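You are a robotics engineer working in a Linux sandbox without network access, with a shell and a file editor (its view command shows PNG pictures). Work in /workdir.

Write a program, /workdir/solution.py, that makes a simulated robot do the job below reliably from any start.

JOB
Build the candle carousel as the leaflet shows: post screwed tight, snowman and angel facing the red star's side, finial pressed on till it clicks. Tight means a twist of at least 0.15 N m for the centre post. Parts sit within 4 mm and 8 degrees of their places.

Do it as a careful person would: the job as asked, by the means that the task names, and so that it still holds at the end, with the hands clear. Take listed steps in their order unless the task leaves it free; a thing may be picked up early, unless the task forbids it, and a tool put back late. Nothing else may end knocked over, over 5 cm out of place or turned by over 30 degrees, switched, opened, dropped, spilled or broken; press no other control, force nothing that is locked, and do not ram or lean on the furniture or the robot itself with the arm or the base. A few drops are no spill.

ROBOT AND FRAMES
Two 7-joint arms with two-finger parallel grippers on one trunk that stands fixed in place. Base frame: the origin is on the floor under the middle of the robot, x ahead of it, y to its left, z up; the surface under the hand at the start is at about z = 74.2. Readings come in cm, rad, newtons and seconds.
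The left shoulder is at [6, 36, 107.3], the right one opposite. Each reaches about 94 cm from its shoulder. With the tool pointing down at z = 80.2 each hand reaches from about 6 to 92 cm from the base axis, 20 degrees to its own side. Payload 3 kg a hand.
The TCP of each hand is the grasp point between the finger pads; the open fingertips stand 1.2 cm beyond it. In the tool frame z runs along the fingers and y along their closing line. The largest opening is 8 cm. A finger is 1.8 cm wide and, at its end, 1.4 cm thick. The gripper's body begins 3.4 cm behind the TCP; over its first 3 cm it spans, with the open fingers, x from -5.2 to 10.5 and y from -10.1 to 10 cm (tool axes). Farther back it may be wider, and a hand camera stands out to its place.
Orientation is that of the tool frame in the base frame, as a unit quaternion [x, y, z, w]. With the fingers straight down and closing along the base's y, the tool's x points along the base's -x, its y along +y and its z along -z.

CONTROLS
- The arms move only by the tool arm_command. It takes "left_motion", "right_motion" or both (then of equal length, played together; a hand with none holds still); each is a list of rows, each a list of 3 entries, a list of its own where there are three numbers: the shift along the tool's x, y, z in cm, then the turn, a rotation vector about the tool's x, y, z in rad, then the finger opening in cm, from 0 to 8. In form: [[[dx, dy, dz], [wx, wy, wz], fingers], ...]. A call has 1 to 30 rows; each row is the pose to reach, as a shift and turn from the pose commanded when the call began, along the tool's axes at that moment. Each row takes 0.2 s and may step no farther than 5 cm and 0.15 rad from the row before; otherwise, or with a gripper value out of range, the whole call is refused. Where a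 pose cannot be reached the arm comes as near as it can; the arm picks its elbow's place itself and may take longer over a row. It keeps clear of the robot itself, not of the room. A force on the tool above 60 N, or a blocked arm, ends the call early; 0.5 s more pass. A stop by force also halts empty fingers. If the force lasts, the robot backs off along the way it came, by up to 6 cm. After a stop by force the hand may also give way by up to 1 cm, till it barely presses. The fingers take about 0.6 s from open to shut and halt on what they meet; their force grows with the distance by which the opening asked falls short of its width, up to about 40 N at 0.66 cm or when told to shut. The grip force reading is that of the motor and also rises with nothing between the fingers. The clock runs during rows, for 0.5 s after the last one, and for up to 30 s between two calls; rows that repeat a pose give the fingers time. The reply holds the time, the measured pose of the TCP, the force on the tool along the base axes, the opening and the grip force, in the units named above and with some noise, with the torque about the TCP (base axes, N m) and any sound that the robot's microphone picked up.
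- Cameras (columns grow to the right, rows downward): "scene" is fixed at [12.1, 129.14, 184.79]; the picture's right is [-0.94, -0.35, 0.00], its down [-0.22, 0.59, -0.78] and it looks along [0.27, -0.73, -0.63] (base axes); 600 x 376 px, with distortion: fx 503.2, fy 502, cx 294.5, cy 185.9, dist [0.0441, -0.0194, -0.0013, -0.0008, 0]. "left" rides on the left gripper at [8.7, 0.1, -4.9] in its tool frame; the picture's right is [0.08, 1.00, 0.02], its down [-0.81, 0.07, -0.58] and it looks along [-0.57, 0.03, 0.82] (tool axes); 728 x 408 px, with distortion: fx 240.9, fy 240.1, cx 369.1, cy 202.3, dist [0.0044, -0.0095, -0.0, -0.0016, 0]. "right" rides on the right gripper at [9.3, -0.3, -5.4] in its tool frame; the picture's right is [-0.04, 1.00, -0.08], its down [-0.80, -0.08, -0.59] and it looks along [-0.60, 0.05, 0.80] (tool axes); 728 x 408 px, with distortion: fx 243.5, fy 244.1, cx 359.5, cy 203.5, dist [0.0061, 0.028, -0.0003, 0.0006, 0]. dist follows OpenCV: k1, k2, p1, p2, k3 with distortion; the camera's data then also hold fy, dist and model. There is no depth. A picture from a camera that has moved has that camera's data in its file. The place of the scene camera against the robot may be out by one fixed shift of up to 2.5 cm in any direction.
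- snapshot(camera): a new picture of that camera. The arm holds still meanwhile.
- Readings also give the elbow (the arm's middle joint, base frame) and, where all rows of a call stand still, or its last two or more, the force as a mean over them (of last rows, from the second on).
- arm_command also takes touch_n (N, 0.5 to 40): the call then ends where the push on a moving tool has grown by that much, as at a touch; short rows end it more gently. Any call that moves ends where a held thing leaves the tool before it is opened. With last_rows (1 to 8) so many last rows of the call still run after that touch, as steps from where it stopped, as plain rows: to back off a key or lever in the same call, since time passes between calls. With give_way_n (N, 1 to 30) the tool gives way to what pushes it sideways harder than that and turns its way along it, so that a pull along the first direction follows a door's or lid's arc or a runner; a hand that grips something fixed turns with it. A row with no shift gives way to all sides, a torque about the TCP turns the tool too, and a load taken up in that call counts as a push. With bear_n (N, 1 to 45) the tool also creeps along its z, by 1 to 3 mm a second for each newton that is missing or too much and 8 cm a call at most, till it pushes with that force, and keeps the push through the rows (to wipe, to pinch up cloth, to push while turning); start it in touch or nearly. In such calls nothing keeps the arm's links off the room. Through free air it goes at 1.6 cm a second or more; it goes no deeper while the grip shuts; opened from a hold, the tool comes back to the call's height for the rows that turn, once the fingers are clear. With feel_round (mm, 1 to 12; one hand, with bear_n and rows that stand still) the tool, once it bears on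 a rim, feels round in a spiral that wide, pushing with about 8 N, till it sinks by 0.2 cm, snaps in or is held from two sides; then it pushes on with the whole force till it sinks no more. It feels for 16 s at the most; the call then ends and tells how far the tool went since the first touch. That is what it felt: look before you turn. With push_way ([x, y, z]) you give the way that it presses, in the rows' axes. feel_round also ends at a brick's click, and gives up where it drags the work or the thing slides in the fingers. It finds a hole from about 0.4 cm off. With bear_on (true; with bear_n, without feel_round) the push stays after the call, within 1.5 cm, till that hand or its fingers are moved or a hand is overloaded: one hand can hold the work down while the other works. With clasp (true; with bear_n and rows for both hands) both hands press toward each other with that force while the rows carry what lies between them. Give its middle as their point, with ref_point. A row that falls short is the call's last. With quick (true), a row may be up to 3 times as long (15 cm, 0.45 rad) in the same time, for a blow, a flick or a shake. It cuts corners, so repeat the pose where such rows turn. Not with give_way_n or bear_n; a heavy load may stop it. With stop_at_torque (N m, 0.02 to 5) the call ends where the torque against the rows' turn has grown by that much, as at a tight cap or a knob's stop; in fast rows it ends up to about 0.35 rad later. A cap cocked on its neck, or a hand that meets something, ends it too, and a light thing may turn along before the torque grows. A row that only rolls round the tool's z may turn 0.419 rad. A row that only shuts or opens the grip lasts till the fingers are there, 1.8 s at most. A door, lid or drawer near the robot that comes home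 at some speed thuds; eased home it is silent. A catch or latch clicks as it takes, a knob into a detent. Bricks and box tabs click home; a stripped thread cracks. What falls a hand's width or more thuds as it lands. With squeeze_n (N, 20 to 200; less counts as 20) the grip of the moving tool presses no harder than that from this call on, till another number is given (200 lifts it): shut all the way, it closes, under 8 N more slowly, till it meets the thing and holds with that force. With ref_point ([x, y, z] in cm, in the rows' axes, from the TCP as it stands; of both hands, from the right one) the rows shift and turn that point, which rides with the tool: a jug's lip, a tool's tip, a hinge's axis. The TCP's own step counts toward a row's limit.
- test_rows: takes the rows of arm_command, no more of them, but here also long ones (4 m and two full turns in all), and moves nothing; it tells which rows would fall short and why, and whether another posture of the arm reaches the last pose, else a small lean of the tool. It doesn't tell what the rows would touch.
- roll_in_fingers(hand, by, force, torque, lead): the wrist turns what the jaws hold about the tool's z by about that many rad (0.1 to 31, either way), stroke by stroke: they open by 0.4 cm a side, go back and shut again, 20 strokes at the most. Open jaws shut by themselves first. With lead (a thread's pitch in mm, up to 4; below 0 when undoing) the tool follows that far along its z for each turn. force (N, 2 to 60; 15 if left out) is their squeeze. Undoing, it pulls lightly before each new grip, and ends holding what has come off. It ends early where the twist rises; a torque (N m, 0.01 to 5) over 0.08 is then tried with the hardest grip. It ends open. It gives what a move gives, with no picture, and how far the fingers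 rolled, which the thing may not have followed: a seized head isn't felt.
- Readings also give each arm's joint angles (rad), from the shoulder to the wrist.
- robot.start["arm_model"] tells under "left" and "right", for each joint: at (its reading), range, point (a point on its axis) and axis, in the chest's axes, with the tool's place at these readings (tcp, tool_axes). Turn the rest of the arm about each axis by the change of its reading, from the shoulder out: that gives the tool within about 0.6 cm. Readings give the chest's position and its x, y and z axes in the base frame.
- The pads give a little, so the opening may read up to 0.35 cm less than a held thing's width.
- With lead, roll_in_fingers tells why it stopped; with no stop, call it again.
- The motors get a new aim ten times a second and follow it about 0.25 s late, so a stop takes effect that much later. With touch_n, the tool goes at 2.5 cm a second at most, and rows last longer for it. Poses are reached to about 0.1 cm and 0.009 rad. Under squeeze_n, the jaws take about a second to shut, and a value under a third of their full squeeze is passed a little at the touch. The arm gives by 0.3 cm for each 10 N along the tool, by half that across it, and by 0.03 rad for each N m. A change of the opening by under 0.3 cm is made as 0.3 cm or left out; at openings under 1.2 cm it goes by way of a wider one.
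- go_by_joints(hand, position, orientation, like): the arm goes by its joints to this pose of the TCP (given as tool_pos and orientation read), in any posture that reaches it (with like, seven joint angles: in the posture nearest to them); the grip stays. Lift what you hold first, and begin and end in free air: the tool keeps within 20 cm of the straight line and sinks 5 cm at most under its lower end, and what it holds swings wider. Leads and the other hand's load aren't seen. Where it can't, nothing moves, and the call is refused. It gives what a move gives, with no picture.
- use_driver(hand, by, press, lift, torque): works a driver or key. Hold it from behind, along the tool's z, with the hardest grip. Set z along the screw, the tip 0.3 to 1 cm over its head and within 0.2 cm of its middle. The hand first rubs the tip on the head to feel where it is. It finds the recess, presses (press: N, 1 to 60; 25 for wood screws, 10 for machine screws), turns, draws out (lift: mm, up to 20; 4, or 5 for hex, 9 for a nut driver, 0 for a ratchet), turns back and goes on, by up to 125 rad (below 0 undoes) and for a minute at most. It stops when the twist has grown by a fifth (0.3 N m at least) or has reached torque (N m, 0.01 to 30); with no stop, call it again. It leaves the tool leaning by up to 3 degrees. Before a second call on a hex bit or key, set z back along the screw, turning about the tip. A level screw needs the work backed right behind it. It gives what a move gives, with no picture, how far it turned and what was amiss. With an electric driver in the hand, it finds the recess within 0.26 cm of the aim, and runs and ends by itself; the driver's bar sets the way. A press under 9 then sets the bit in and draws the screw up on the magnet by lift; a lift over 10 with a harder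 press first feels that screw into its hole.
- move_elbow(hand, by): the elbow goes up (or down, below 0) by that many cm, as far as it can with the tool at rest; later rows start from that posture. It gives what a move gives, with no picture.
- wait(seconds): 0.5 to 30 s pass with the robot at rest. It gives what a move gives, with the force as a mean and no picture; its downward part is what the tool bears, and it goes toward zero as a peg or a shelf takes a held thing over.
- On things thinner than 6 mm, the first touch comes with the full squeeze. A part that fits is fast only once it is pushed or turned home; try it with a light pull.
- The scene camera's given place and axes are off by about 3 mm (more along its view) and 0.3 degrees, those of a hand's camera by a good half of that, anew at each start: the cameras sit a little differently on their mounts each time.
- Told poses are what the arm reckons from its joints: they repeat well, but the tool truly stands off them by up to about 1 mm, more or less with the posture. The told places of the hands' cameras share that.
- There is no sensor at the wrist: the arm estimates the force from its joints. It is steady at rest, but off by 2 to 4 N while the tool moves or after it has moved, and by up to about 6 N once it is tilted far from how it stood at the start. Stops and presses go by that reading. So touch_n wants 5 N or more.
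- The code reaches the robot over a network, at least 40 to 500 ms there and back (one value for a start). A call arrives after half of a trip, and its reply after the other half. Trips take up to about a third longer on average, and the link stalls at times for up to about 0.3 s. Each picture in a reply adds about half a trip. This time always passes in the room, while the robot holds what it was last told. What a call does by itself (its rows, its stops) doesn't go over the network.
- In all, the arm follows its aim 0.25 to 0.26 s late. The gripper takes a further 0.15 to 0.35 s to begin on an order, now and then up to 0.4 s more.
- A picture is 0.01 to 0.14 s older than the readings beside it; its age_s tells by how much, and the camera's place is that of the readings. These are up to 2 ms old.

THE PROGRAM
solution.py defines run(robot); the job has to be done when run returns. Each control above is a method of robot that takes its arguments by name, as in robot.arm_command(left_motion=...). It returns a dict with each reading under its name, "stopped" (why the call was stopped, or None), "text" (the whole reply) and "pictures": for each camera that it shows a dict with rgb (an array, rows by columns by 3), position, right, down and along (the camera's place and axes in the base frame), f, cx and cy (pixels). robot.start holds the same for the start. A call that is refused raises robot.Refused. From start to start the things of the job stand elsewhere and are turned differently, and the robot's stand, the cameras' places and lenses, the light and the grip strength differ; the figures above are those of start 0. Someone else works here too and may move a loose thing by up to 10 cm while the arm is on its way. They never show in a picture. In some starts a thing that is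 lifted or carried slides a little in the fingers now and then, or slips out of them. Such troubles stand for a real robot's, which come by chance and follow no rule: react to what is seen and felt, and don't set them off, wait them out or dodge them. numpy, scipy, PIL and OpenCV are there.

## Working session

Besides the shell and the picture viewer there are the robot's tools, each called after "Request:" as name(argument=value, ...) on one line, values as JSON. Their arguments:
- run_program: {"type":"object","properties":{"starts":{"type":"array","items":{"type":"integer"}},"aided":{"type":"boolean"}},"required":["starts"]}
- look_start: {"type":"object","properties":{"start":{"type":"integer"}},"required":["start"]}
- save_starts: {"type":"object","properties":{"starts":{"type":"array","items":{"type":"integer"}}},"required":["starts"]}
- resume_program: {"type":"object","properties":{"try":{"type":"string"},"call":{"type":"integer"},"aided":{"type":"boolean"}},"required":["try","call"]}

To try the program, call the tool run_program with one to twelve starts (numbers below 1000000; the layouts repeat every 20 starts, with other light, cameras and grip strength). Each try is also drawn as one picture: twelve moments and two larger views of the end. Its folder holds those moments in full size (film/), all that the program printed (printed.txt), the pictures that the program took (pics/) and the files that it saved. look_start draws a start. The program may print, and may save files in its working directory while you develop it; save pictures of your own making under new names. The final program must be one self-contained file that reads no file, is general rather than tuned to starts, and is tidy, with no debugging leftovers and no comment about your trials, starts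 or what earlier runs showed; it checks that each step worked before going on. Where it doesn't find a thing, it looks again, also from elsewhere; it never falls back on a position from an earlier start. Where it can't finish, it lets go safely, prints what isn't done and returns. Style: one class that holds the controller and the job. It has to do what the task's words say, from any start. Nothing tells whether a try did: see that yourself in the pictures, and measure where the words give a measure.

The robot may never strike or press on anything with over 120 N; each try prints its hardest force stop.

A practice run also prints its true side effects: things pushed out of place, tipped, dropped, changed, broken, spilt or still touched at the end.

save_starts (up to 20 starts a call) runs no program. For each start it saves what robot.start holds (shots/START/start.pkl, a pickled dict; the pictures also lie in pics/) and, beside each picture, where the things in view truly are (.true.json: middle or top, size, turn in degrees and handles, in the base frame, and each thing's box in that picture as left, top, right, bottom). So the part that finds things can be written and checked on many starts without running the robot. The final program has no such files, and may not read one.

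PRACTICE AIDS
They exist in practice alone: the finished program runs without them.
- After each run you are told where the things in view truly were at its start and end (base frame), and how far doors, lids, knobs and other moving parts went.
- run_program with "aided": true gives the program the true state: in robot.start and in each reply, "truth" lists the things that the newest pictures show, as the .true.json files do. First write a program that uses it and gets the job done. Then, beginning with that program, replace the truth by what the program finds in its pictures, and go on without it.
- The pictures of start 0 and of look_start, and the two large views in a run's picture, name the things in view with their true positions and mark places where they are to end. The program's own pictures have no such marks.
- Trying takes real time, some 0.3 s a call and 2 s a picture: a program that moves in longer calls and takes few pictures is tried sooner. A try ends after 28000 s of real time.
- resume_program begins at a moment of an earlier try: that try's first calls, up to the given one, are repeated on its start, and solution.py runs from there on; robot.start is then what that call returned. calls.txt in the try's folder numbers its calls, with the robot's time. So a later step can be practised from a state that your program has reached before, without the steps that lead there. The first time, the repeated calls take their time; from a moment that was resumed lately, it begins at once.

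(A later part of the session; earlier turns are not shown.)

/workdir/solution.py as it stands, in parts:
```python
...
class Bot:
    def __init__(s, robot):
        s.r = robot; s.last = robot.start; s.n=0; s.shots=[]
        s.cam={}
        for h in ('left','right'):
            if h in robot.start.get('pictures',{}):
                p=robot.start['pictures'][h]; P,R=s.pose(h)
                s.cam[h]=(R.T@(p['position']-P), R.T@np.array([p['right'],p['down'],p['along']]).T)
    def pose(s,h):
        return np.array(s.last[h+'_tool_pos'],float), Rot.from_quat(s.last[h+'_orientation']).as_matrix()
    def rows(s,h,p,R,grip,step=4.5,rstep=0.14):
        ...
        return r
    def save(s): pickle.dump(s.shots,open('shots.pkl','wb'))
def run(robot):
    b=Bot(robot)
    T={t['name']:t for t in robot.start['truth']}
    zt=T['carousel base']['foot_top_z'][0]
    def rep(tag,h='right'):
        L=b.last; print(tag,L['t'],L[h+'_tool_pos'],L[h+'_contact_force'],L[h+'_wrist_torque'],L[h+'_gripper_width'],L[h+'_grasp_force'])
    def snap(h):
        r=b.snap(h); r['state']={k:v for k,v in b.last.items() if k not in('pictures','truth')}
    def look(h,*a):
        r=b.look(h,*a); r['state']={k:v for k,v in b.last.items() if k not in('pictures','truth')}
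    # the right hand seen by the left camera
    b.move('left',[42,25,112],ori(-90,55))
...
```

View /tmp/a.png

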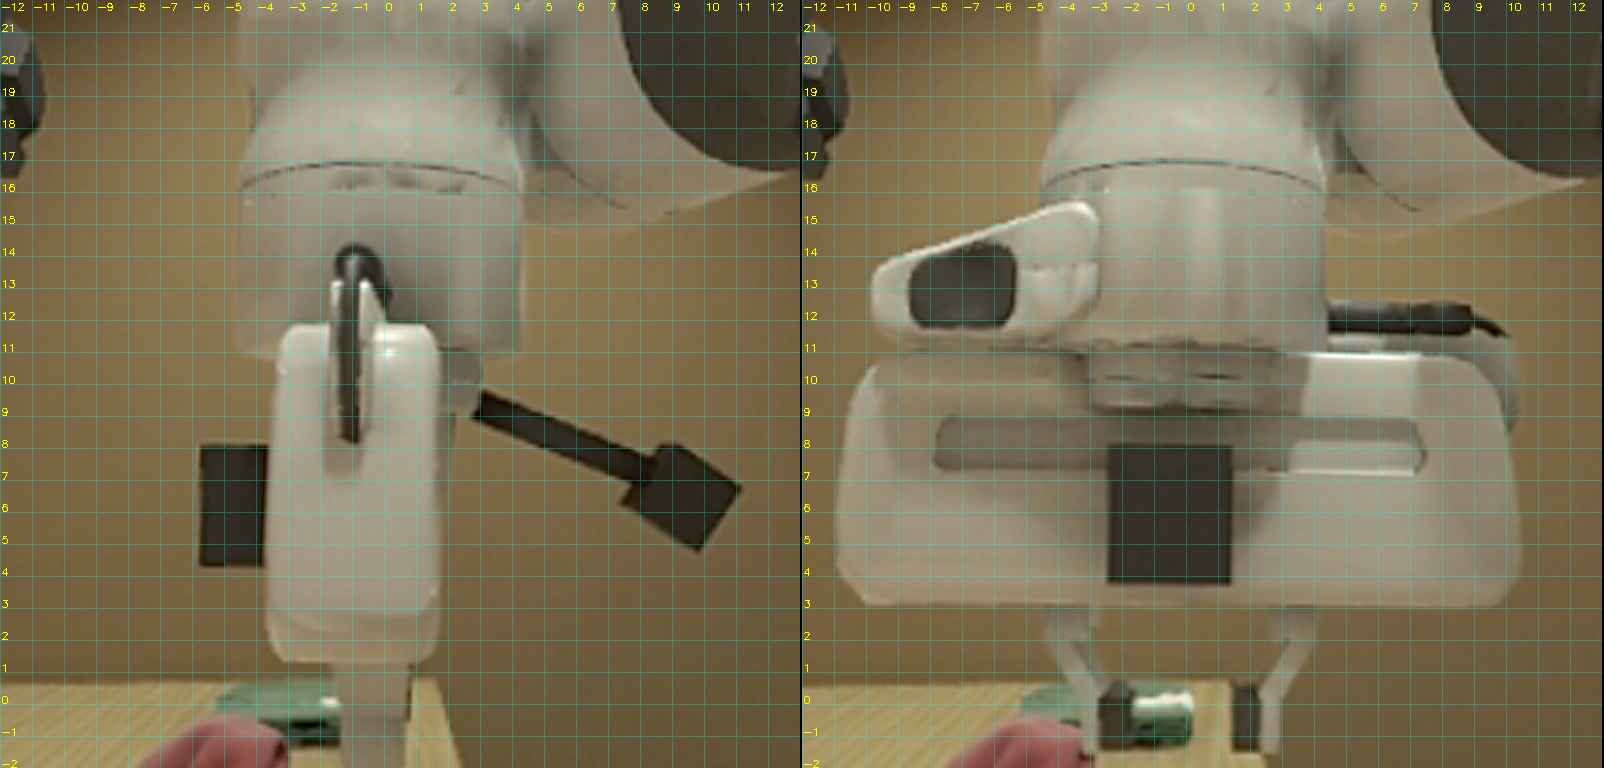

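View /tmp/b.png

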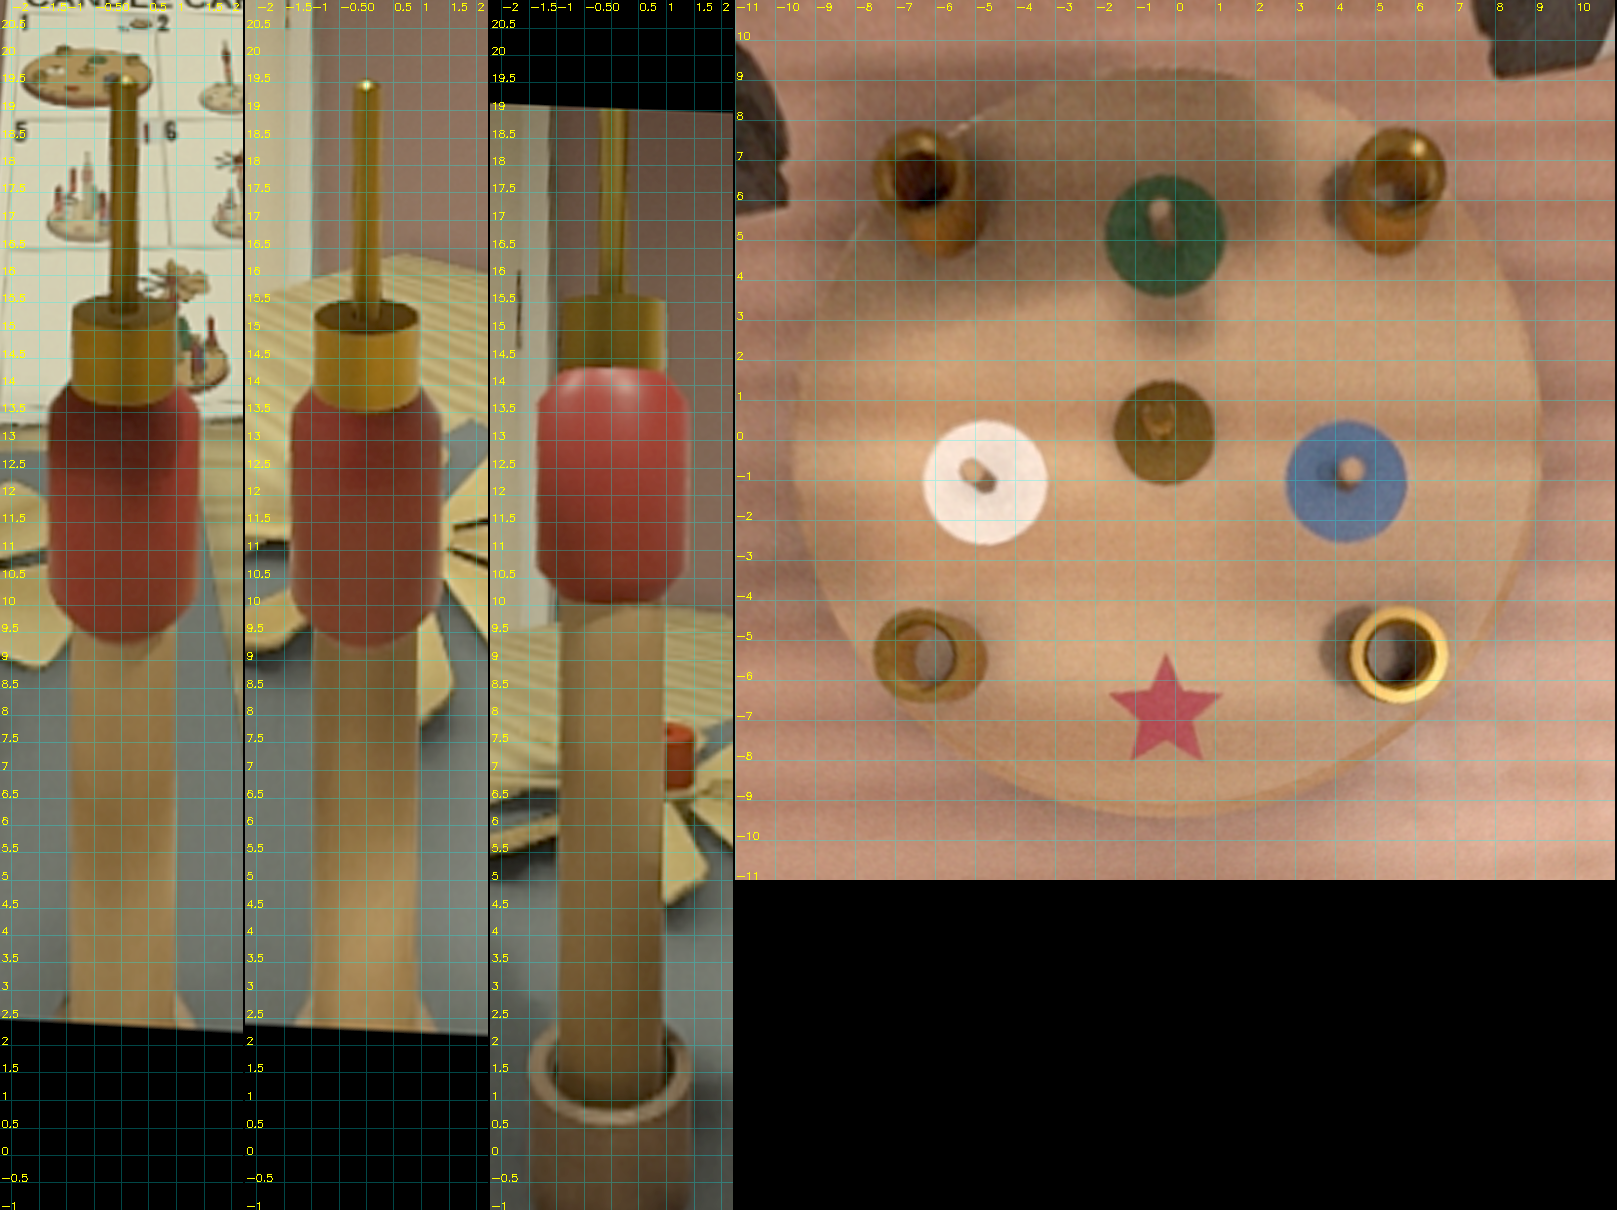

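```bash
cd /workdir; cat > dev/lib1.py <<'E'
import numpy as np, pickle, time
from scipy.spatial.transform import Rotation as Rot
np.set_printoptions(precision=3, suppress=True, linewidth=200)
DOWN = np.diag([-1., 1., -1.])
def rv(v): return Rot.from_rotvec(v).as_matrix()
def Rz(a): return rv([0,0,a])
def Ry(a): return rv([0,a,0])
def ori(yaw, tilt=0):
    return Rz(np.radians(yaw)) @ Ry(-np.radians(tilt)) @ DOWN
def swing_twist(h,p,R):
    z=R[:,2]; ax=np.cross([0,0,-1.],z); n=np.linalg.norm(ax)
    sw=ax/n*np.arctan2(n,-z[2]) if n>1e-9 else np.zeros(3)
    T=rv(sw).T@R@DOWN; tw=np.arctan2(T[1,0],T[0,0])
    sg=1 if h=='left' else -1
    mid=np.arctan2(p[1]-36*sg,p[0]-6)-sg*np.pi/4
    return sw,(tw-mid+np.pi)%(2*np.pi)-np.pi+mid
class Bot:
    def __init__(s, robot):
        s.r = robot; s.last = robot.start; s.shots=[]; s.cam={}; s.log=[]
        for h in ('left','right'):
            p=robot.start.get('pictures',{}).get(h) or robot.snapshot(camera=h)['pictures'][h]; P,R=s.pose(h)
            s.cam[h]=(R.T@(p['position']-P), R.T@np.array([p['right'],p['down'],p['along']]).T)
    def pose(s,h):
        return np.array(s.last[h+'_tool_pos'],float), Rot.from_quat(s.last[h+'_orientation']).as_matrix()
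    def move(s,h,p,R,grip=8,step=4.5,rstep=0.13,hold=0,**kw):
        p=np.array(p,float)
        for it in range(4):
            p0,R0=s.pose(h); s0,t0=swing_twist(h,p0,R0); s1,t1=swing_twist(h,p,R)
            n=int(max(1,np.ceil(np.linalg.norm(p-p0)/step),np.ceil((np.linalg.norm(s1-s0)+abs(t1-t0))/rstep)))
            rows=[]
            for k in range(1,n+1):
                f=k/n; Rk=rv(s0+(s1-s0)*f)@Rz(t0+(t1-t0)*f)@DOWN
                w=Rot.from_matrix(R0.T@Rk).as_rotvec()
                rows.append([(R0.T@(p-p0)*f).tolist(),w.tolist(),grip])
                if np.linalg.norm(w)>2.9 or len(rows)==30: break
            done=len(rows)==n
            s.last=s.r.arm_command(**{h+'_motion':(rows+[rows[-1]]*hold)[:30]},**kw)
            s.log.append({k:v for k,v in s.last.items() if k not in('pictures','truth')})
            if done or s.last['stopped']: break
        if s.last['stopped']: print('STOP',s.last['stopped'])
        elif np.linalg.norm(s.pose(h)[0]-p)>0.4 and 'bear_n' not in kw: print('SHORT',p,s.pose(h)[0])
        return s.last
    def still(s,h,grip,n=1,**kw):
        s.last=s.r.arm_command(**{h+'_motion':[[[0,0,0],[0,0,0],grip]]*n},**kw); return s.last
    def look(s,h,target,yaw,tilt,dist,grip=8):
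        R=ori(yaw,tilt); cp,cR=s.cam[h]
        s.move(h,np.array(target)-R@cR[:,2]*dist-R@cp,R,grip)
        return s.snap(h)
    def snap(s,h):
        r=s.r.snapshot(camera=h); s.shots.append(r); r['state']={k:v for k,v in s.last.items() if k not in('pictures','truth')}
        return r
    def rep(s,tag,h,names=()):
        L=s.last
        extra=[l for l in L['text'].split('\n') if not l.startswith(('left_','right_','chest','t:','left j','right j'))]
        print(tag,L['t'],L[h+'_tool_pos'],L[h+'_contact_force'],L[h+'_wrist_torque'],L[h+'_gripper_width'],L[h+'_grasp_force'],extra,[k for k in L if not k.startswith(('left','right','chest')) and k not in('t','text','stopped','truth','pictures')])
        for t in L.get('truth',[]):
            if any(n in t['name'] for n in names): print('     ',t['name'],t['centre'],t['yaw'],t['tilt'],t['foot_top_z'])
    def truth(s,name):
        return [t for t in (s.shots[-1] if s.shots else s.r.start)['truth'] if name in t['name']][0]
    def save(s): pickle.dump(s.shots,open('shots.pkl','wb')); pickle.dump(s.log,open('log.pkl','wb'))
E
cat dev/lib1.py > solution.py; cat >> solution.py <<'E'
def run(robot):
    b=Bot(robot); h='left'
    T={t['name']:t for t in robot.start['truth']}
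    base=T['carousel base']; zt,top=base['foot_top_z']; c=np.array(base['centre'])
    b.move('right',[40,-45,108],ori(0))
    b.move(h,[c[0],c[1],103],ori(0),3)
    b.move(h,[c[0],c[1],top+3],ori(0),3); b.snap(h)
    b.move(h,[c[0],c[1],top+0.45],ori(0),3,step=0.5); b.rep('at',h)
    b.still(h,0); b.rep('grip',h,['base'])
    b.move(h,[c[0],c[1],top+3.5],ori(0),0,step=0.5,hold=4); b.rep('lift',h,['base']); b.snap(h)
    b.move(h,[47,10,top+3.5],ori(0),0,step=2); b.rep('carry',h,['base'])
    b.move(h,[46,8,top+3.5],ori(40),0,step=2); b.rep('turn',h,['base'])
    b.move(h,[46,8,top-0.5],ori(40),0,step=0.3,touch_n=7); b.rep('set',h,['base'])
    b.still(h,4); b.rep('open',h,['base'])
    b.move(h,[46,8,top+10],ori(0),8); b.snap(h); base=b.truth('base'); print(base)
    b.look(h,[46,8,top-1],-60,35,14)
    b.move(h,[46,8,103],ori(0),3)
    post=T['centre post']; c=post['centre']; pt=post['foot_top_z'][1]; L=post['size'][2]
    b.move(h,[c[0],c[1],103],ori(0),3)
    b.move(h,[c[0],c[1],pt-2.5],ori(0),3,step=1)
    b.still(h,0); b.snap(h); b.rep('grip',h,['post'])
    b.move(h,[c[0],c[1],pt+4],ori(0),0,step=1,hold=4); b.rep('lift',h,['post'])
    c=base['centre']
    b.move(h,[c[0],c[1],pt+4],ori(0),0,step=3)
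    b.move(h,[c[0],c[1],top+L-2.5+0.5],ori(0),0,step=1);b.snap(h); b.rep('over',h,['post','base'])
    b.move(h,[c[0],c[1],top+L-2.5-2],ori(0),0,step=0.15,touch_n=6); b.rep('touch',h,['post','base'])
    for k in range(5):
        b.last=robot.roll_in_fingers(hand=h,by=6.3,force=20,lead=1.5,torque=0.2); b.rep('roll',h,['post','base']); print(b.last['stopped'])
    b.move(h,[c[0],c[1],106],ori(0),4); b.snap(h)
    b.save()
E
```

```text
(no output)
```

Request:
run_program(starts=[15], aided=true)

```text
start 15: the program ran to its end; ended at 185 s after 34 calls; force stops 0; side effects: none; picture: runs/004_start15/film.png
truly, at the start (base frame, cm): carousel base middle [70.6, 15.1, 75.8], turned -95.0 degrees; fan wheel middle [69.3, 42.0, 76.2], turned 132.0 degrees; wooden tree middle [75.3, -1.3, 78.3], turned -33.0 degrees; wooden snowman middle [60.1, -7.1, 78.1], turned 92.0 degrees; wooden angel middle [69.6, -3.8, 77.9], turned 145.0 degrees; thin candle middle [64.6, -14.0, 78.3], turned 16.0 degrees; thin candle middle [69.9, -9.3, 78.3], turned 96.0 degrees; thin candle middle [74.9, -12.1, 78.3], turned 149.0 degrees; thin candle middle [80.7, -7.7, 78.3], turned 94.0 degrees; centre post middle [57.4, 31.5, 84.5], turned 57.0 degrees; brass finial middle [55.2, 37.5, 75.8], turned -110.0 degrees; candle board middle [71.3, -7.5, 74.9], turned -69.0 degrees; fan board middle [67.1, 37.8, 75.3], turned -87.0 degrees
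truly, at the end (base frame, cm): carousel base middle [45.8, 8.6, 75.8], turned -92.0 degrees; fan wheel middle [69.3, 42.0, 76.2], turned 132.0 degrees; wooden tree middle [75.3, -1.3, 78.3], turned -33.0 degrees; wooden snowman middle [60.1, -7.1, 78.1], turned 92.0 degrees; wooden angel middle [69.6, -3.8, 77.9], turned 145.0 degrees; thin candle middle [64.6, -14.0, 78.3], turned 16.0 degrees; thin candle middle [69.9, -9.3, 78.3], turned 96.0 degrees; thin candle middle [74.9, -12.1, 78.3], turned 149.0 degrees; thin candle middle [80.7, -7.7, 78.3], turned 94.0 degrees; centre post middle [45.8, 8.6, 86.5], turned -117.0 degrees; brass finial middle [55.6, 37.4, 75.8], turned -40.0 degrees; candle board middle [71.3, -7.5, 74.9], turned -69.0 degrees
rousel base', 'centre': [45.9, 8.0, 75.8], 'size': [20.7, 20.7, 4.0], 'yaw': -56.0, 'tilt': 0, 'foot_top_z': [73.8, 77.8]}
grip 38.2 [57.35, 31.62, 91.73] [2.3, 1.3, 0.6] [-0.15, 0.04, 0.0] 0.5 40.0 [] []
      centre post [57.4, 31.6, 84.5] 57.0 0 [74.7, 94.3]
lift 41.5 [57.38, 31.52, 98.3] [2.2, 1.4, -2.7] [-0.29, 0.06, -0.1] 0.5 40.0 [] []
      centre post [57.4, 31.4, 91.1] 57.0 0 [81.3, 100.9]
over 45.3 [45.93, 8.01, 95.44] [1.0, 1.6, -0.4] [-0.33, 0.1, 0.01] 0.5 40.1 [] []
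      carousel base [45.9, 8.0, 75.8] -56.0 0 [73.8, 77.8]
      centre post [46.0, 8.0, 88.2] 57.0 0 [78.4, 98.0]
STOP stopped in row 9 (left hand): the force on the tool changed by as much as was asked; the commanded pose now lies on the row's line, as far along as the tool got
touch 48.2 [45.86, 8.09, 94.45] [1.5, 1.5, -0.7] [-0.28, 0.01, -0.09] 0.5 40.2 ["stopped in row 9 (left hand): the force on the tool changed by as much as was asked; the commanded pose now lies on the row's line, as far along as the tool got"] ['stopped in row 9 (left hand)']
      carousel base [45.9, 8.1, 75.8] -56.0 0 [73.8, 77.8]
      centre post [45.9, 8.1, 87.2] 56.0 0 [77.4, 97.0]
roll 67.6 [45.99, 8.12, 94.16] [2.1, -0.6, 0.2] [-0.1, -0.03, -0.23] 1.21 0.1 ['fingers rolled: 6.301', 'strokes: 3'] ['fingers rolled', 'strokes']
      carousel base [45.9, 8.1, 75.8] -58.0 0 [73.8, 77.8]
      centre post [45.9, 8.1, 87.0] 57.0 0 [77.2, 96.8]
None
roll 95.0 [45.92, 8.42, 94.04] [2.7, 0.6, -1.1] [-0.34, 0.07, -0.21] 1.21 0.1 ['fingers rolled: 6.301', 'strokes: 3'] ['fingers rolled', 'strokes']
      carousel base [45.9, 8.4, 75.8] -60.0 0 [73.8, 77.8]
      centre post [45.9, 8.4, 86.8] 60.0 0 [77.0, 96.6]
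None
roll 122.4 [45.89, 8.48, 93.9] [1.5, 0.8, 0.0] [-0.17, -0.08, -0.03] 1.21 0.0 ['fingers rolled: 6.301', 'strokes: 3'] ['fingers rolled', 'strokes']
      carousel base [45.9, 8.5, 75.8] -63.0 0 [73.8, 77.8]
      centre post [45.9, 8.5, 86.6] 66.0 0 [76.8, 96.4]
None
roll 150.3 [46.15, 8.41, 93.78] [2.3, 0.8, -0.3] [-0.28, 0.17, 0.05] 1.21 0.2 ['fingers rolled: 6.301', 'strokes: 3'] ['fingers rolled', 'strokes']
      carousel base [45.5, 8.4, 75.8] -74.0 0 [73.8, 77.8]
      centre post [45.5, 8.4, 86.5] -98.0 0 [76.7, 96.3]
None
roll 178.3 [46.45, 8.57, 93.8] [1.5, 0.5, 0.3] [-0.19, 0.05, -0.03] 1.21 0.1 ['fingers rolled: 6.301', 'strokes: 3'] ['fingers rolled', 'strokes']
      carousel base [45.8, 8.6, 75.8] -92.0 0 [73.8, 77.8]
      centre post [45.8, 8.6, 86.5] -117.0 0 [76.7, 96.3]
None
```

```bash
cd /workdir; cat runs/004_start15/printed.txt | head -30
```

```text
at 8.0 [70.58, 15.12, 78.29] [2.4, 1.0, 1.5] [-0.19, -0.01, -0.14] 3.04 0.1 [] []
grip 9.4 [70.61, 15.11, 78.29] [1.7, 1.3, 0.1] [-0.18, -0.02, -0.16] 0.74 39.9 [] []
      carousel base [70.6, 15.1, 75.8] -95.0 0 [73.8, 77.8]
lift 12.3 [70.61, 15.12, 81.3] [0.3, 2.7, -8.9] [-0.43, -0.23, -0.07] 0.74 40.6 [] []
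      carousel base [70.6, 15.1, 78.8] -94.0 0 [76.6, 80.9]
carry 16.0 [46.93, 10.08, 81.25] [4.9, 0.8, -5.9] [-0.09, 0.36, -0.01] 0.74 40.2 [] []
      carousel base [46.9, 10.1, 78.7] -95.0 1 [76.6, 80.9]
turn 18.0 [46.04, 8.02, 81.27] [2.9, 4.8, -8.1] [-0.43, 0.21, 0.04] 0.74 39.8 [] []
      carousel base [46.0, 8.0, 78.7] -56.0 0 [76.7, 80.8]
STOP stopped in row 12 (left hand): the force on the tool changed by as much as was asked; the commanded pose now lies on the row's line, as far along as the tool got
set 21.1 [45.97, 8.06, 78.55] [2.0, 2.4, -6.0] [-0.33, 0.04, 0.12] 0.74 40.0 ["stopped in row 12 (left hand): the force on the tool changed by as much as was asked; the commanded pose now lies on the row's line, as far along as the tool got"] ['stopped in row 12 (left hand)']
      carousel base [45.9, 8.0, 75.8] -56.0 0 [73.8, 77.8]
open 22.4 [45.99, 8.04, 78.56] [1.7, 2.5, -0.3] [-0.39, 0.05, 0.03] 4.03 0.1 [] []
      carousel base [45.9, 8.0, 75.8] -56.0 0 [73.8, 77.8]
{'name': 'carousel base', 'centre': [45.9, 8.0, 75.8], 'size': [20.7, 20.7, 4.0], 'yaw': -56.0, 'tilt': 0, 'foot_top_z': [73.8, 77.8]}
grip 38.2 [57.35, 31.62, 91.73] [2.3, 1.3, 0.6] [-0.15, 0.04, 0.0] 0.5 40.0 [] []
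      centre post [57.4, 31.6, 84.5] 57.0 0 [74.7, 94.3]
lift 41.5 [57.38, 31.52, 98.3] [2.2, 1.4, -2.7] [-0.29, 0.06, -0.1] 0.5 40.0 [] []
      centre post [57.4, 31.4, 91.1] 57.0 0 [81.3, 100.9]
over 45.3 [45.93, 8.01, 95.44] [1.0, 1.6, -0.4] [-0.33, 0.1, 0.01] 0.5 40.1 [] []
      carousel base [45.9, 8.0, 75.8] -56.0 0 [73.8, 77.8]
      centre post [46.0, 8.0, 88.2] 57.0 0 [78.4, 98.0]
STOP stopped in row 9 (left hand): the force on the tool changed by as much as was asked; the commanded pose now lies on the row's line, as far along as the tool got
touch 48.2 [45.86, 8.09, 94.45] [1.5, 1.5, -0.7] [-0.28, 0.01, -0.09] 0.5 40.2 ["stopped in row 9 (left hand): the force on the tool changed by as much as was asked; the commanded pose now lies on the row's line, as far along as the tool got"] ['stopped in row 9 (left hand)']
      carousel base [45.9, 8.1, 75.8] -56.0 0 [73.8, 77.8]
      centre post [45.9, 8.1, 87.2] 56.0 0 [77.4, 97.0]
roll 67.6 [45.99, 8.12, 94.16] [2.1, -0.6, 0.2] [-0.1, -0.03, -0.23] 1.21 0.1 ['fingers rolled: 6.301', 'strokes: 3'] ['fingers rolled', 'strokes']
      carousel base [45.9, 8.1, 75.8] -58.0 0 [73.8, 77.8]
      centre post [45.9, 8.1, 87.0] 57.0 0 [77.2, 96.8]
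None
```

```bash
cd /workdir; cat dev/lib1.py > solution.py; cat >> solution.py <<'E'
def run(robot):
    st=robot.wait(seconds=0.5); robot.start.update(st) if 'left_tool_pos' not in robot.start else None
    b=Bot(robot); h='left'
    b.snap(h); c=np.array(b.truth('post')['centre']); zt=73.8
    g=np.array([c[0],c[1],zt+11.0])
    yaw=-20; tilt=60
    R=ori(yaw,tilt)
    b.move(h,g-R[:,2]*12+[0,0,12],R,5)
    b.move(h,g-R[:,2]*7,R,5); b.snap(h)
    b.move(h,g,R,5,step=1); print(b.last['left_joint angles'])
    b.still(h,5,3); b.rep('free',h,['post','base'])
    for k in range(6):
        yaw-=4; b.move(h,g,ori(yaw,tilt),5,rstep=0.03,hold=3); b.rep('air',h)
    yaw=-20; b.move(h,g,ori(yaw,tilt),5,hold=3); b.rep('air',h)
    b.still(h,0,squeeze_n=20); b.rep('grip',h,['post','base'])
    def line(tag):
        L=b.last; T={t['name']:t for t in L['truth']}
        print(tag,yaw,L[h+'_contact_force'],L[h+'_wrist_torque'],L[h+'_grasp_force'],T['centre post']['yaw'],T['carousel base']['yaw'],T['centre post']['yaw']-T['carousel base']['yaw'],[l for l in L['text'].split('\n') if not l.startswith(('left','right','chest','t:'))])
    for k in range(8):
        yaw-=5; b.move(h,g,ori(yaw,tilt),0,rstep=0.03,hold=3); line('turn')
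    g2=g-[0,0,0.35]
    b.move(h,g2,ori(yaw,tilt),0,hold=3); line('press')
    def turn(deg,**kw):
        P,R=b.pose(h); w=R.T@[0,0,np.radians(deg)]; n=int(abs(deg)/1.7)+1
        rows=[[[0,0,0],(w*k/n).tolist(),0] for k in range(1,n+1)]
        b.last=robot.arm_command(left_motion=rows+[rows[-1]]*3,**kw)
    for k in range(5):
        yaw-=5; turn(-5); line('turn p')
    b.still(h,0,squeeze_n=200); line('hard')
    for k in range(3):
        yaw-=5; turn(-5); line('turn h')
    P,R=b.pose(h); b.last=robot.arm_command(left_motion=[[(R.T@[0,0,-0.4]).tolist(),[0,0,0],0]]*3); line('press')
    for k in range(6):
        yaw-=5; turn(-5); line('turn h')
    b.still(h,5); line('open')
    b.save()
E
```

```text
(no output)
```

Request:
resume_program(try="runs/004_start15", call=33, aided=true)

```text
start 15: the program ran to its end; ended at 240 s after 52 calls; force stops 0; side effects: none; picture: runs/005_start15/film.png
truly, at the start (base frame, cm): carousel base middle [70.6, 15.1, 75.8], turned -95.0 degrees; fan wheel middle [69.3, 42.0, 76.2], turned 132.0 degrees; wooden tree middle [75.3, -1.3, 78.3], turned -33.0 degrees; wooden snowman middle [60.1, -7.1, 78.1], turned 92.0 degrees; wooden angel middle [69.6, -3.8, 77.9], turned 145.0 degrees; thin candle middle [64.6, -14.0, 78.3], turned 16.0 degrees; thin candle middle [69.9, -9.3, 78.3], turned 96.0 degrees; thin candle middle [74.9, -12.1, 78.3], turned 149.0 degrees; thin candle middle [80.7, -7.7, 78.3], turned 94.0 degrees; centre post middle [57.4, 31.5, 84.5], turned 57.0 degrees; brass finial middle [55.2, 37.5, 75.8], turned -110.0 degrees; candle board middle [71.3, -7.5, 74.9], turned -69.0 degrees; fan board middle [67.1, 37.8, 75.3], turned -87.0 degrees
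truly, at the end (base frame, cm): carousel base middle [45.8, 8.6, 75.8], turned -92.0 degrees; fan wheel middle [69.3, 42.0, 76.2], turned 132.0 degrees; wooden tree middle [75.3, -1.3, 78.3], turned -33.0 degrees; wooden snowman middle [60.1, -7.1, 78.1], turned 92.0 degrees; wooden angel middle [69.6, -3.8, 77.9], turned 145.0 degrees; thin candle middle [64.6, -14.0, 78.3], turned 16.0 degrees; thin candle middle [69.9, -9.3, 78.3], turned 96.0 degrees; thin candle middle [74.9, -12.1, 78.3], turned 149.0 degrees; thin candle middle [80.7, -7.7, 78.3], turned 94.0 degrees; centre post middle [45.8, 8.6, 86.5], turned -117.0 degrees; brass finial middle [55.6, 37.4, 75.8], turned -40.0 degrees
, 0.26, -0.27] 0.0 23.5 [] []
      carousel base [45.8, 8.6, 75.8] -92.0 0 [73.8, 77.8]
      centre post [45.8, 8.6, 86.5] -117.0 0 [76.7, 96.3]
SHORT [45.8  8.6 84.8] [ 36.15  12.16 102.42]
turn -25 [2.4, 0.6, 1.2] [-0.36, 0.26, -0.27] 23.1 -117.0 -92.0 -25.0 []
SHORT [45.8  8.6 84.8] [ 36.15  12.16 102.42]
turn -30 [2.4, 0.6, 1.2] [-0.36, 0.26, -0.26] 22.9 -117.0 -92.0 -25.0 []
SHORT [45.8  8.6 84.8] [ 36.15  12.16 102.42]
turn -35 [2.5, 0.6, 1.2] [-0.36, 0.27, -0.27] 23.0 -117.0 -92.0 -25.0 []
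SHORT [45.8  8.6 84.8] [ 36.15  12.16 102.42]
turn -40 [2.5, 0.6, 1.2] [-0.36, 0.27, -0.27] 23.1 -117.0 -92.0 -25.0 []
SHORT [45.8  8.6 84.8] [ 36.15  12.16 102.42]
turn -45 [2.5, 0.6, 1.2] [-0.36, 0.26, -0.27] 23.3 -117.0 -92.0 -25.0 []
SHORT [45.8  8.6 84.8] [ 36.15  12.16 102.42]
turn -50 [2.4, 0.6, 1.2] [-0.37, 0.26, -0.26] 22.8 -117.0 -92.0 -25.0 []
SHORT [45.8  8.6 84.8] [ 36.15  12.16 102.42]
turn -55 [2.4, 0.7, 1.2] [-0.37, 0.27, -0.26] 23.2 -117.0 -92.0 -25.0 []
SHORT [45.8  8.6 84.8] [ 36.15  12.18 102.3 ]
turn -60 [2.3, 0.1, 1.6] [-0.35, 0.25, -0.16] 22.9 -117.0 -92.0 -25.0 []
SHORT [45.8   8.6  84.45] [ 36.15  12.18 102.3 ]
press -60 [2.3, 0.0, 1.6] [-0.35, 0.25, -0.16] 22.4 -117.0 -92.0 -25.0 []
turn p -65 [2.3, 0.0, 1.6] [-0.34, 0.25, -0.16] 22.7 -117.0 -92.0 -25.0 []
turn p -70 [2.3, 0.1, 1.6] [-0.35, 0.25, -0.18] 23.3 -117.0 -92.0 -25.0 []
turn p -75 [2.3, 0.1, 1.6] [-0.34, 0.25, -0.17] 22.8 -117.0 -92.0 -25.0 []
turn p -80 [2.3, 0.1, 1.6] [-0.34, 0.25, -0.17] 24.0 -117.0 -92.0 -25.0 []
turn p -85 [2.3, 0.1, 1.6] [-0.34, 0.25, -0.17] 23.2 -117.0 -92.0 -25.0 []
hard -85 [2.3, 0.1, 1.6] [-0.34, 0.25, -0.16] 22.8 -117.0 -92.0 -25.0 []
turn h -90 [2.3, 0.1, 1.7] [-0.34, 0.25, -0.18] 23.8 -117.0 -92.0 -25.0 []
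turn h -95 [2.3, 0.0, 1.6] [-0.33, 0.25, -0.17] 23.6 -117.0 -92.0 -25.0 []
turn h -100 [2.3, 0.1, 1.7] [-0.34, 0.25, -0.18] 22.9 -117.0 -92.0 -25.0 []
press -100 [2.3, 0.1, 1.7] [-0.32, 0.24, -0.17] 23.5 -117.0 -92.0 -25.0 []
turn h -105 [2.3, 0.0, 1.6] [-0.33, 0.24, -0.16] 23.2 -117.0 -92.0 -25.0 []
turn h -110 [2.3, 0.1, 1.7] [-0.33, 0.25, -0.18] 22.8 -117.0 -92.0 -25.0 []
turn h -115 [2.3, 0.0, 1.7] [-0.34, 0.25, -0.16] 23.2 -117.0 -92.0 -25.0 []
turn h -120 [2.3, 0.0, 1.6] [-0.34, 0.24, -0.17] 22.6 -117.0 -92.0 -25.0 []
turn h -125 [2.3, 0.1, 1.6] [-0.34, 0.24, -0.17] 23.0 -117.0 -92.0 -25.0 []
turn h -130 [2.3, 0.1, 1.6] [-0.33, 0.25, -0.18] 22.8 -117.0 -92.0 -25.0 []
open -130 [2.3, 0.1, 1.6] [-0.34, 0.25, -0.18] 0.0 -117.0 -92.0 -25.0 []
```

```bash
cd /workdir; ls runs; cat runs/005*/printed.txt | head -20
```

```text
002_start0
003_start15
004_start15
005_start15
SHORT [40.103 10.673 88.3  ] [ 36.16  12.15 102.41]
SHORT [45.8  8.6 84.8] [ 36.15  12.16 102.42]
[-1.998, 0.735, 2.588, 2.983, -2.138, 0.578, 2.068]
free 193.7 [36.15, 12.16, 102.42] [2.5, 0.6, 1.2] [-0.35, 0.27, -0.26] 4.99 0.0 [] []
      carousel base [45.8, 8.6, 75.8] -92.0 0 [73.8, 77.8]
      centre post [45.8, 8.6, 86.5] -117.0 0 [76.7, 96.3]
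SHORT [45.8  8.6 84.8] [ 36.15  12.16 102.42]
air 194.6 [36.15, 12.16, 102.42] [2.5, 0.6, 1.2] [-0.36, 0.26, -0.27] 4.99 0.1 ["left hand out of reach, approached as far as the arm can: row 1 (row 1: the arm would meet the robot's body; short by 4.1 cm and 0.017 rad)"] []
SHORT [45.8  8.6 84.8] [ 36.15  12.16 102.42]
air 195.6 [36.15, 12.16, 102.42] [2.4, 0.7, 1.2] [-0.36, 0.26, -0.28] 4.99 0.0 ["left hand out of reach, approached as far as the arm can: row 1 (row 1: the arm would meet the robot's body; short by 2.0 cm and 0.017 rad)"] []
SHORT [45.8  8.6 84.8] [ 36.15  12.16 102.42]
air 196.5 [36.15, 12.16, 102.42] [2.5, 0.6, 1.3] [-0.36, 0.27, -0.26] 4.99 0.0 ["left hand out of reach, approached as far as the arm can: row 1 (row 1: the arm would meet the robot's body; short by 1.5 cm and 0.017 rad)"] []
SHORT [45.8  8.6 84.8] [ 36.15  12.16 102.42]
air 197.4 [36.15, 12.16, 102.42] [2.5, 0.7, 1.3] [-0.36, 0.26, -0.26] 4.99 0.0 ["left hand out of reach, approached as far as the arm can: row 1 (row 1: the arm would meet the robot's body; short by 1.1 cm and 0.017 rad)"] []
SHORT [45.8  8.6 84.8] [ 36.15  12.16 102.42]
air 198.4 [36.15, 12.16, 102.42] [2.5, 0.7, 1.2] [-0.35, 0.25, -0.27] 4.99 0.2 ["left hand out of reach, approached as far as the arm can: row 1 (row 1: the arm would meet the robot's body; short by 0.9 cm and 0.017 rad)"] []
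SHORT [45.8  8.6 84.8] [ 36.15  12.16 102.42]
air 199.3 [36.15, 12.16, 102.42] [2.5, 0.6, 1.2] [-0.35, 0.26, -0.26] 4.99 0.1 ["left hand out of reach, approached as far as the arm can: row 1 (row 1: the arm would meet the robot's body; short by 0.7 cm and 0.017 rad)"] []
SHORT [45.8  8.6 84.8] [ 36.15  12.16 102.42]
air 200.3 [36.15, 12.16, 102.42] [2.5, 0.6, 1.2] [-0.35, 0.27, -0.26] 4.99 0.1 ["left hand out of reach, approached as far as the arm can: row 1 (row 1: the arm would meet the robot's body; short by 4.1 cm and 0.0 rad)"] []
```

```bash
cd /workdir/dev; cat > kin.py <<'E'
import numpy as np, pickle
from scipy.spatial.transform import Rotation as Rot
np.set_printoptions(precision=2, suppress=True, linewidth=220)
def skew(a): return np.array([[0,-a[2],a[1]],[a[2],0,-a[0]],[-a[1],a[0],0]])
def chain(st,h):
    m=st['arm_model'][h]; C=np.array(st['chest axes']).T; o=np.array(st['chest position'])
    ax=np.array(m['axis'])@C.T; ax/=np.linalg.norm(ax,axis=1)[:,None]
    return dict(at=np.array(m['at']),lim=np.array(m['range']),pt=np.array(m['point'])@C.T+o,ax=ax,tcp=C@m['tcp']+o,R=C@np.array(m['tool_axes']).T)
def fk(c,q):
    q=np.atleast_2d(q); n=len(q); R=np.tile(np.eye(3),(n,1,1)); t=np.zeros((n,3)); P=[];A=[]
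    for j in range(7):
        P.append(R@c['pt'][j]+t); A.append(R@c['ax'][j]); K=skew(c['ax'][j]); d=(q[:,j]-c['at'][j])[:,None,None]
        R=R@(np.eye(3)+np.sin(d)*K+(1-np.cos(d))*(K@K)); t=P[-1]-R@c['pt'][j]
    return R@c['tcp']+t,R@c['R'],np.stack(P,1),np.stack(A,1)
def jac(c,q):
    p,R,P,A=fk(c,q)
    return p,R,np.concatenate([np.cross(A,p[:,None]-P)/30,A],2).transpose(0,2,1)
def ik(c,p,R,q,qref=None,it=60,pull=0.2,W=np.ones(7)):
    p=np.atleast_2d(p); R=R.reshape(-1,3,3); q=np.broadcast_to(q,(len(p),7)).copy()
    for i in range(it):
        p0,R0,J=jac(c,q); e=np.hstack([(p-p0)/30,Rot.from_matrix(R@R0.transpose(0,2,1)).as_rotvec()])
        z=pull*W*(qref-q)*(i<it-8) if qref is not None else np.zeros_like(q)
        dq=z+(J.transpose(0,2,1)@np.linalg.solve(J@J.transpose(0,2,1)+1e-3*np.eye(6),(e-(J@z[...,None])[...,0])[...,None]))[...,0]
        dq*=np.minimum(1,0.3/np.abs(dq).max(1,keepdims=True).clip(1e-9))
        q=np.clip(q+dq,c['lim'][:,0],c['lim'][:,1])
    return q,np.linalg.norm(e,axis=1)
E
python3 - <<'E'
from kin import *
st=pickle.load(open('../shots/15/start.pkl','rb')); c=chain(st,'left')
L=pickle.load(open('../runs/004_start15/log.pkl','rb'))+pickle.load(open('../runs/005_start15/log.pkl','rb'))[:2]
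qp=c['at']; print(qp)
for l in L:
    q=np.array(l['left_joint angles']); p,R,J=jac(c,q); n=np.linalg.svd(J[0])[2][-1]; n*=np.sign(n[0])
    q1,e=ik(c,p,R,qp); q2,e=ik(c,p,R,qp,np.array([0,0,0,2,0,1.1,0]))
    print(p[0],np.round(np.linalg.norm(p[0]-l['left_tool_pos']),2),q,q1[0,[0,2]],q2[0,[0,2]],n); qp=q
E
```

```text
[ 0.14 -0.11  0.1   2.18  0.01  1.07  0.24]
[ 55.79  23.31 107.7 ] 0.03 [ 0.14 -0.11  0.1   2.18  0.01  1.07  0.24] [0.14 0.1 ] [0.11 0.13] [ 0.71  0.01 -0.69  0.   -0.08 -0.    0.06]
[ 70.54  15.02 103.07] 0.09 [ 0.21  0.44  0.13  1.57 -0.06  1.14  0.35] [0.2  0.14] [0.25 0.08] [ 0.59 -0.03 -0.71  0.    0.33 -0.01 -0.2 ]
[70.7  15.11 80.82] 0.06 [ 0.23  0.75  0.1   1.67 -0.1   0.72  0.37] [0.22 0.1 ] [0.29 0.02] [ 0.49 -0.03 -0.56  0.01  0.57 -0.03 -0.34]
[70.62 15.17 78.32] 0.07 [ 0.23  0.8   0.09  1.66 -0.11  0.68  0.38] [0.23 0.09] [0.3  0.02] [ 0.48 -0.03 -0.53  0.01  0.6  -0.03 -0.36]
[70.55 15.15 81.27] 0.08 [ 0.23  0.74  0.09  1.68 -0.1   0.73  0.38] [0.23 0.1 ] [0.29 0.02] [ 0.5  -0.03 -0.56  0.01  0.57 -0.03 -0.34]
[46.91 10.02 81.29] 0.07 [ 0.41  0.33  0.13  2.44 -0.12  0.37  0.65] [0.41 0.14] [0.47 0.09] [ 0.61 -0.03 -0.54  0.01  0.47 -0.02 -0.34]
[46.11  8.01 81.33] 0.09 [ 0.59  0.33  0.02  2.43 -0.01  0.38  1.31] [0.59 0.02] [ 0.65 -0.04] [ 0.61 -0.   -0.54  0.    0.47 -0.   -0.34]
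[45.98  8.07 78.56] 0.02 [ 0.59  0.41  0.01  2.42 -0.01  0.32  1.32] [0.59 0.01] [ 0.73 -0.1 ] [ 0.54 -0.   -0.45  0.    0.57 -0.   -0.41]
[45.97  7.92 87.81] 0.09 [ 0.45  0.16  0.15  2.44 -0.04  0.53  0.64] [0.43 0.18] [0.38 0.22] [ 0.69 -0.02 -0.67  0.    0.21 -0.   -0.15]
[44.35  9.94 83.51] 0.03 [-0.52  0.59  1.02  2.75  0.22 -0.43 -0.98] [-0.22  0.58] [-0.06  0.39] [ 0.19 -0.19 -0.33  0.03 -0.65  0.03  0.63]
[ 45.99   8.1  102.97] 0.03 [-0.81 -0.6   1.31  2.29  0.65  1.11  0.12] [-0.75  1.28] [0.27 0.33] [ 0.3   0.57 -0.14  0.06 -0.55 -0.33  0.39]
[ 57.34  31.42 103.02] 0.08 [-1.36 -0.3   1.39  2.23  0.36  1.   -0.18] [-1.33  1.37] [0.04 0.05] [ 0.35  0.51 -0.24  0.04 -0.59 -0.17  0.43]
[57.38 31.63 91.77] 0.06 [-1.86 -0.38  1.95  2.31  0.52  0.76 -0.28] [-1.92  2.02] [-1.73  1.8 ] [ 0.4  -0.4  -0.42 -0.05  0.56  0.2  -0.38]
[57.39 31.56 98.31] 0.05 [-1.58 -0.24  1.64  2.28  0.33  0.87 -0.15] [-1.58  1.64] [-1.58  1.64] [ 0.11 -0.52 -0.17 -0.04  0.66  0.15 -0.47]
[45.95  7.92 98.34] 0.06 [-0.86 -0.46  1.44  2.36  0.57  0.93  0.2 ] [-0.85  1.43] [0.29 0.32] [ 0.2   0.55 -0.12  0.06 -0.61 -0.28  0.43]
[45.99  8.05 95.5 ] 0.09 [-0.95 -0.43  1.55  2.38  0.59  0.85  0.19] [-0.95  1.55] [0.3  0.31] [ 0.06  0.55 -0.    0.06 -0.64 -0.28  0.44]
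[45.9   8.09 94.45] 0.04 [-1.   -0.43  1.61  2.38  0.59  0.84  0.19] [-1.    1.61] [-1.01  1.63] [ 0.02 -0.55 -0.06 -0.06  0.64  0.28 -0.44]
[ 45.94   8.01 105.08] 0.04 [-1.64  0.24  2.28  2.3  -0.21  1.01  0.53] [-0.65  1.18] [0.28 0.32] [ 0.67  0.18 -0.63 -0.01 -0.27  0.05  0.21]
[ 45.96   8.01 105.97] 0.05 [-1.71  0.24  2.35  2.29 -0.2   1.03  0.76] [-1.67  2.32] [-1.2   1.93] [ 0.68  0.16 -0.64 -0.01 -0.25  0.04  0.19]
[ 36.03  12.21 102.81] 0.01 [-2.01  0.75  2.6   2.99 -2.12  0.57  2.05] [-2.05  2.64] [-1.47  1.97] [ 0.56  0.26 -0.59  0.07  0.04  0.39 -0.34]
[ 36.19  12.16 102.46] 0.05 [-2.    0.73  2.59  2.98 -2.14  0.58  2.07] [-2.    2.59] [-1.46  1.95] [ 0.56  0.26 -0.59  0.07  0.05  0.38 -0.35]
```

Request:
save_starts(starts=[20,21,22,23,24,25,26,27,28,29,30,31,32,33,34,35,36,37,38,39])

```text
shots/20: start.pkl, pics/000_scene.true.json, pics/000_right.true.json, pics/000_left.true.json
shots/21: start.pkl, pics/000_scene.true.json, pics/000_right.true.json, pics/000_left.true.json
shots/22: start.pkl, pics/000_scene.true.json, pics/000_right.true.json, pics/000_left.true.json
shots/23: start.pkl, pics/000_scene.true.json, pics/000_right.true.json, pics/000_left.true.json
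shots/24: start.pkl, pics/000_scene.true.json, pics/000_right.true.json, pics/000_left.true.json
shots/25: start.pkl, pics/000_scene.true.json, pics/000_right.true.json, pics/000_left.true.json
shots/26: start.pkl, pics/000_scene.true.json, pics/000_right.true.json, pics/000_left.true.json
shots/27: start.pkl, pics/000_scene.true.json, pics/000_right.true.json, pics/000_left.true.json
shots/28: start.pkl, pics/000_scene.true.json, pics/000_right.true.json, pics/000_left.true.json
shots/29: start.pkl, pics/000_scene.true.json, pics/000_right.true.json, pics/000_left.true.json
shots/30: start.pkl, pics/000_scene.true.json, pics/000_right.true.json, pics/000_left.true.json
shots/31: start.pkl, pics/000_scene.true.json, pics/000_right.true.json, pics/000_left.true.json
shots/32: start.pkl, pics/000_scene.true.json, pics/000_right.true.json, pics/000_left.true.json
shots/33: start.pkl, pics/000_scene.true.json, pics/000_right.true.json, pics/000_left.true.json
shots/34: start.pkl, pics/000_scene.true.json, pics/000_right.true.json, pics/000_left.true.json
shots/35: start.pkl, pics/000_scene.true.json, pics/000_right.true.json, pics/000_left.true.json
shots/36: start.pkl, pics/000_scene.true.json, pics/000_right.true.json, pics/000_left.true.json
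shots/37: start.pkl, pics/000_scene.true.json, pics/000_right.true.json, pics/000_left.true.json
shots/38: start.pkl, pics/000_scene.true.json, pics/000_right.true.json, pics/000_left.true.json
shots/39: start.pkl, pics/000_scene.true.json, pics/000_right.true.json, pics/000_left.true.json
```

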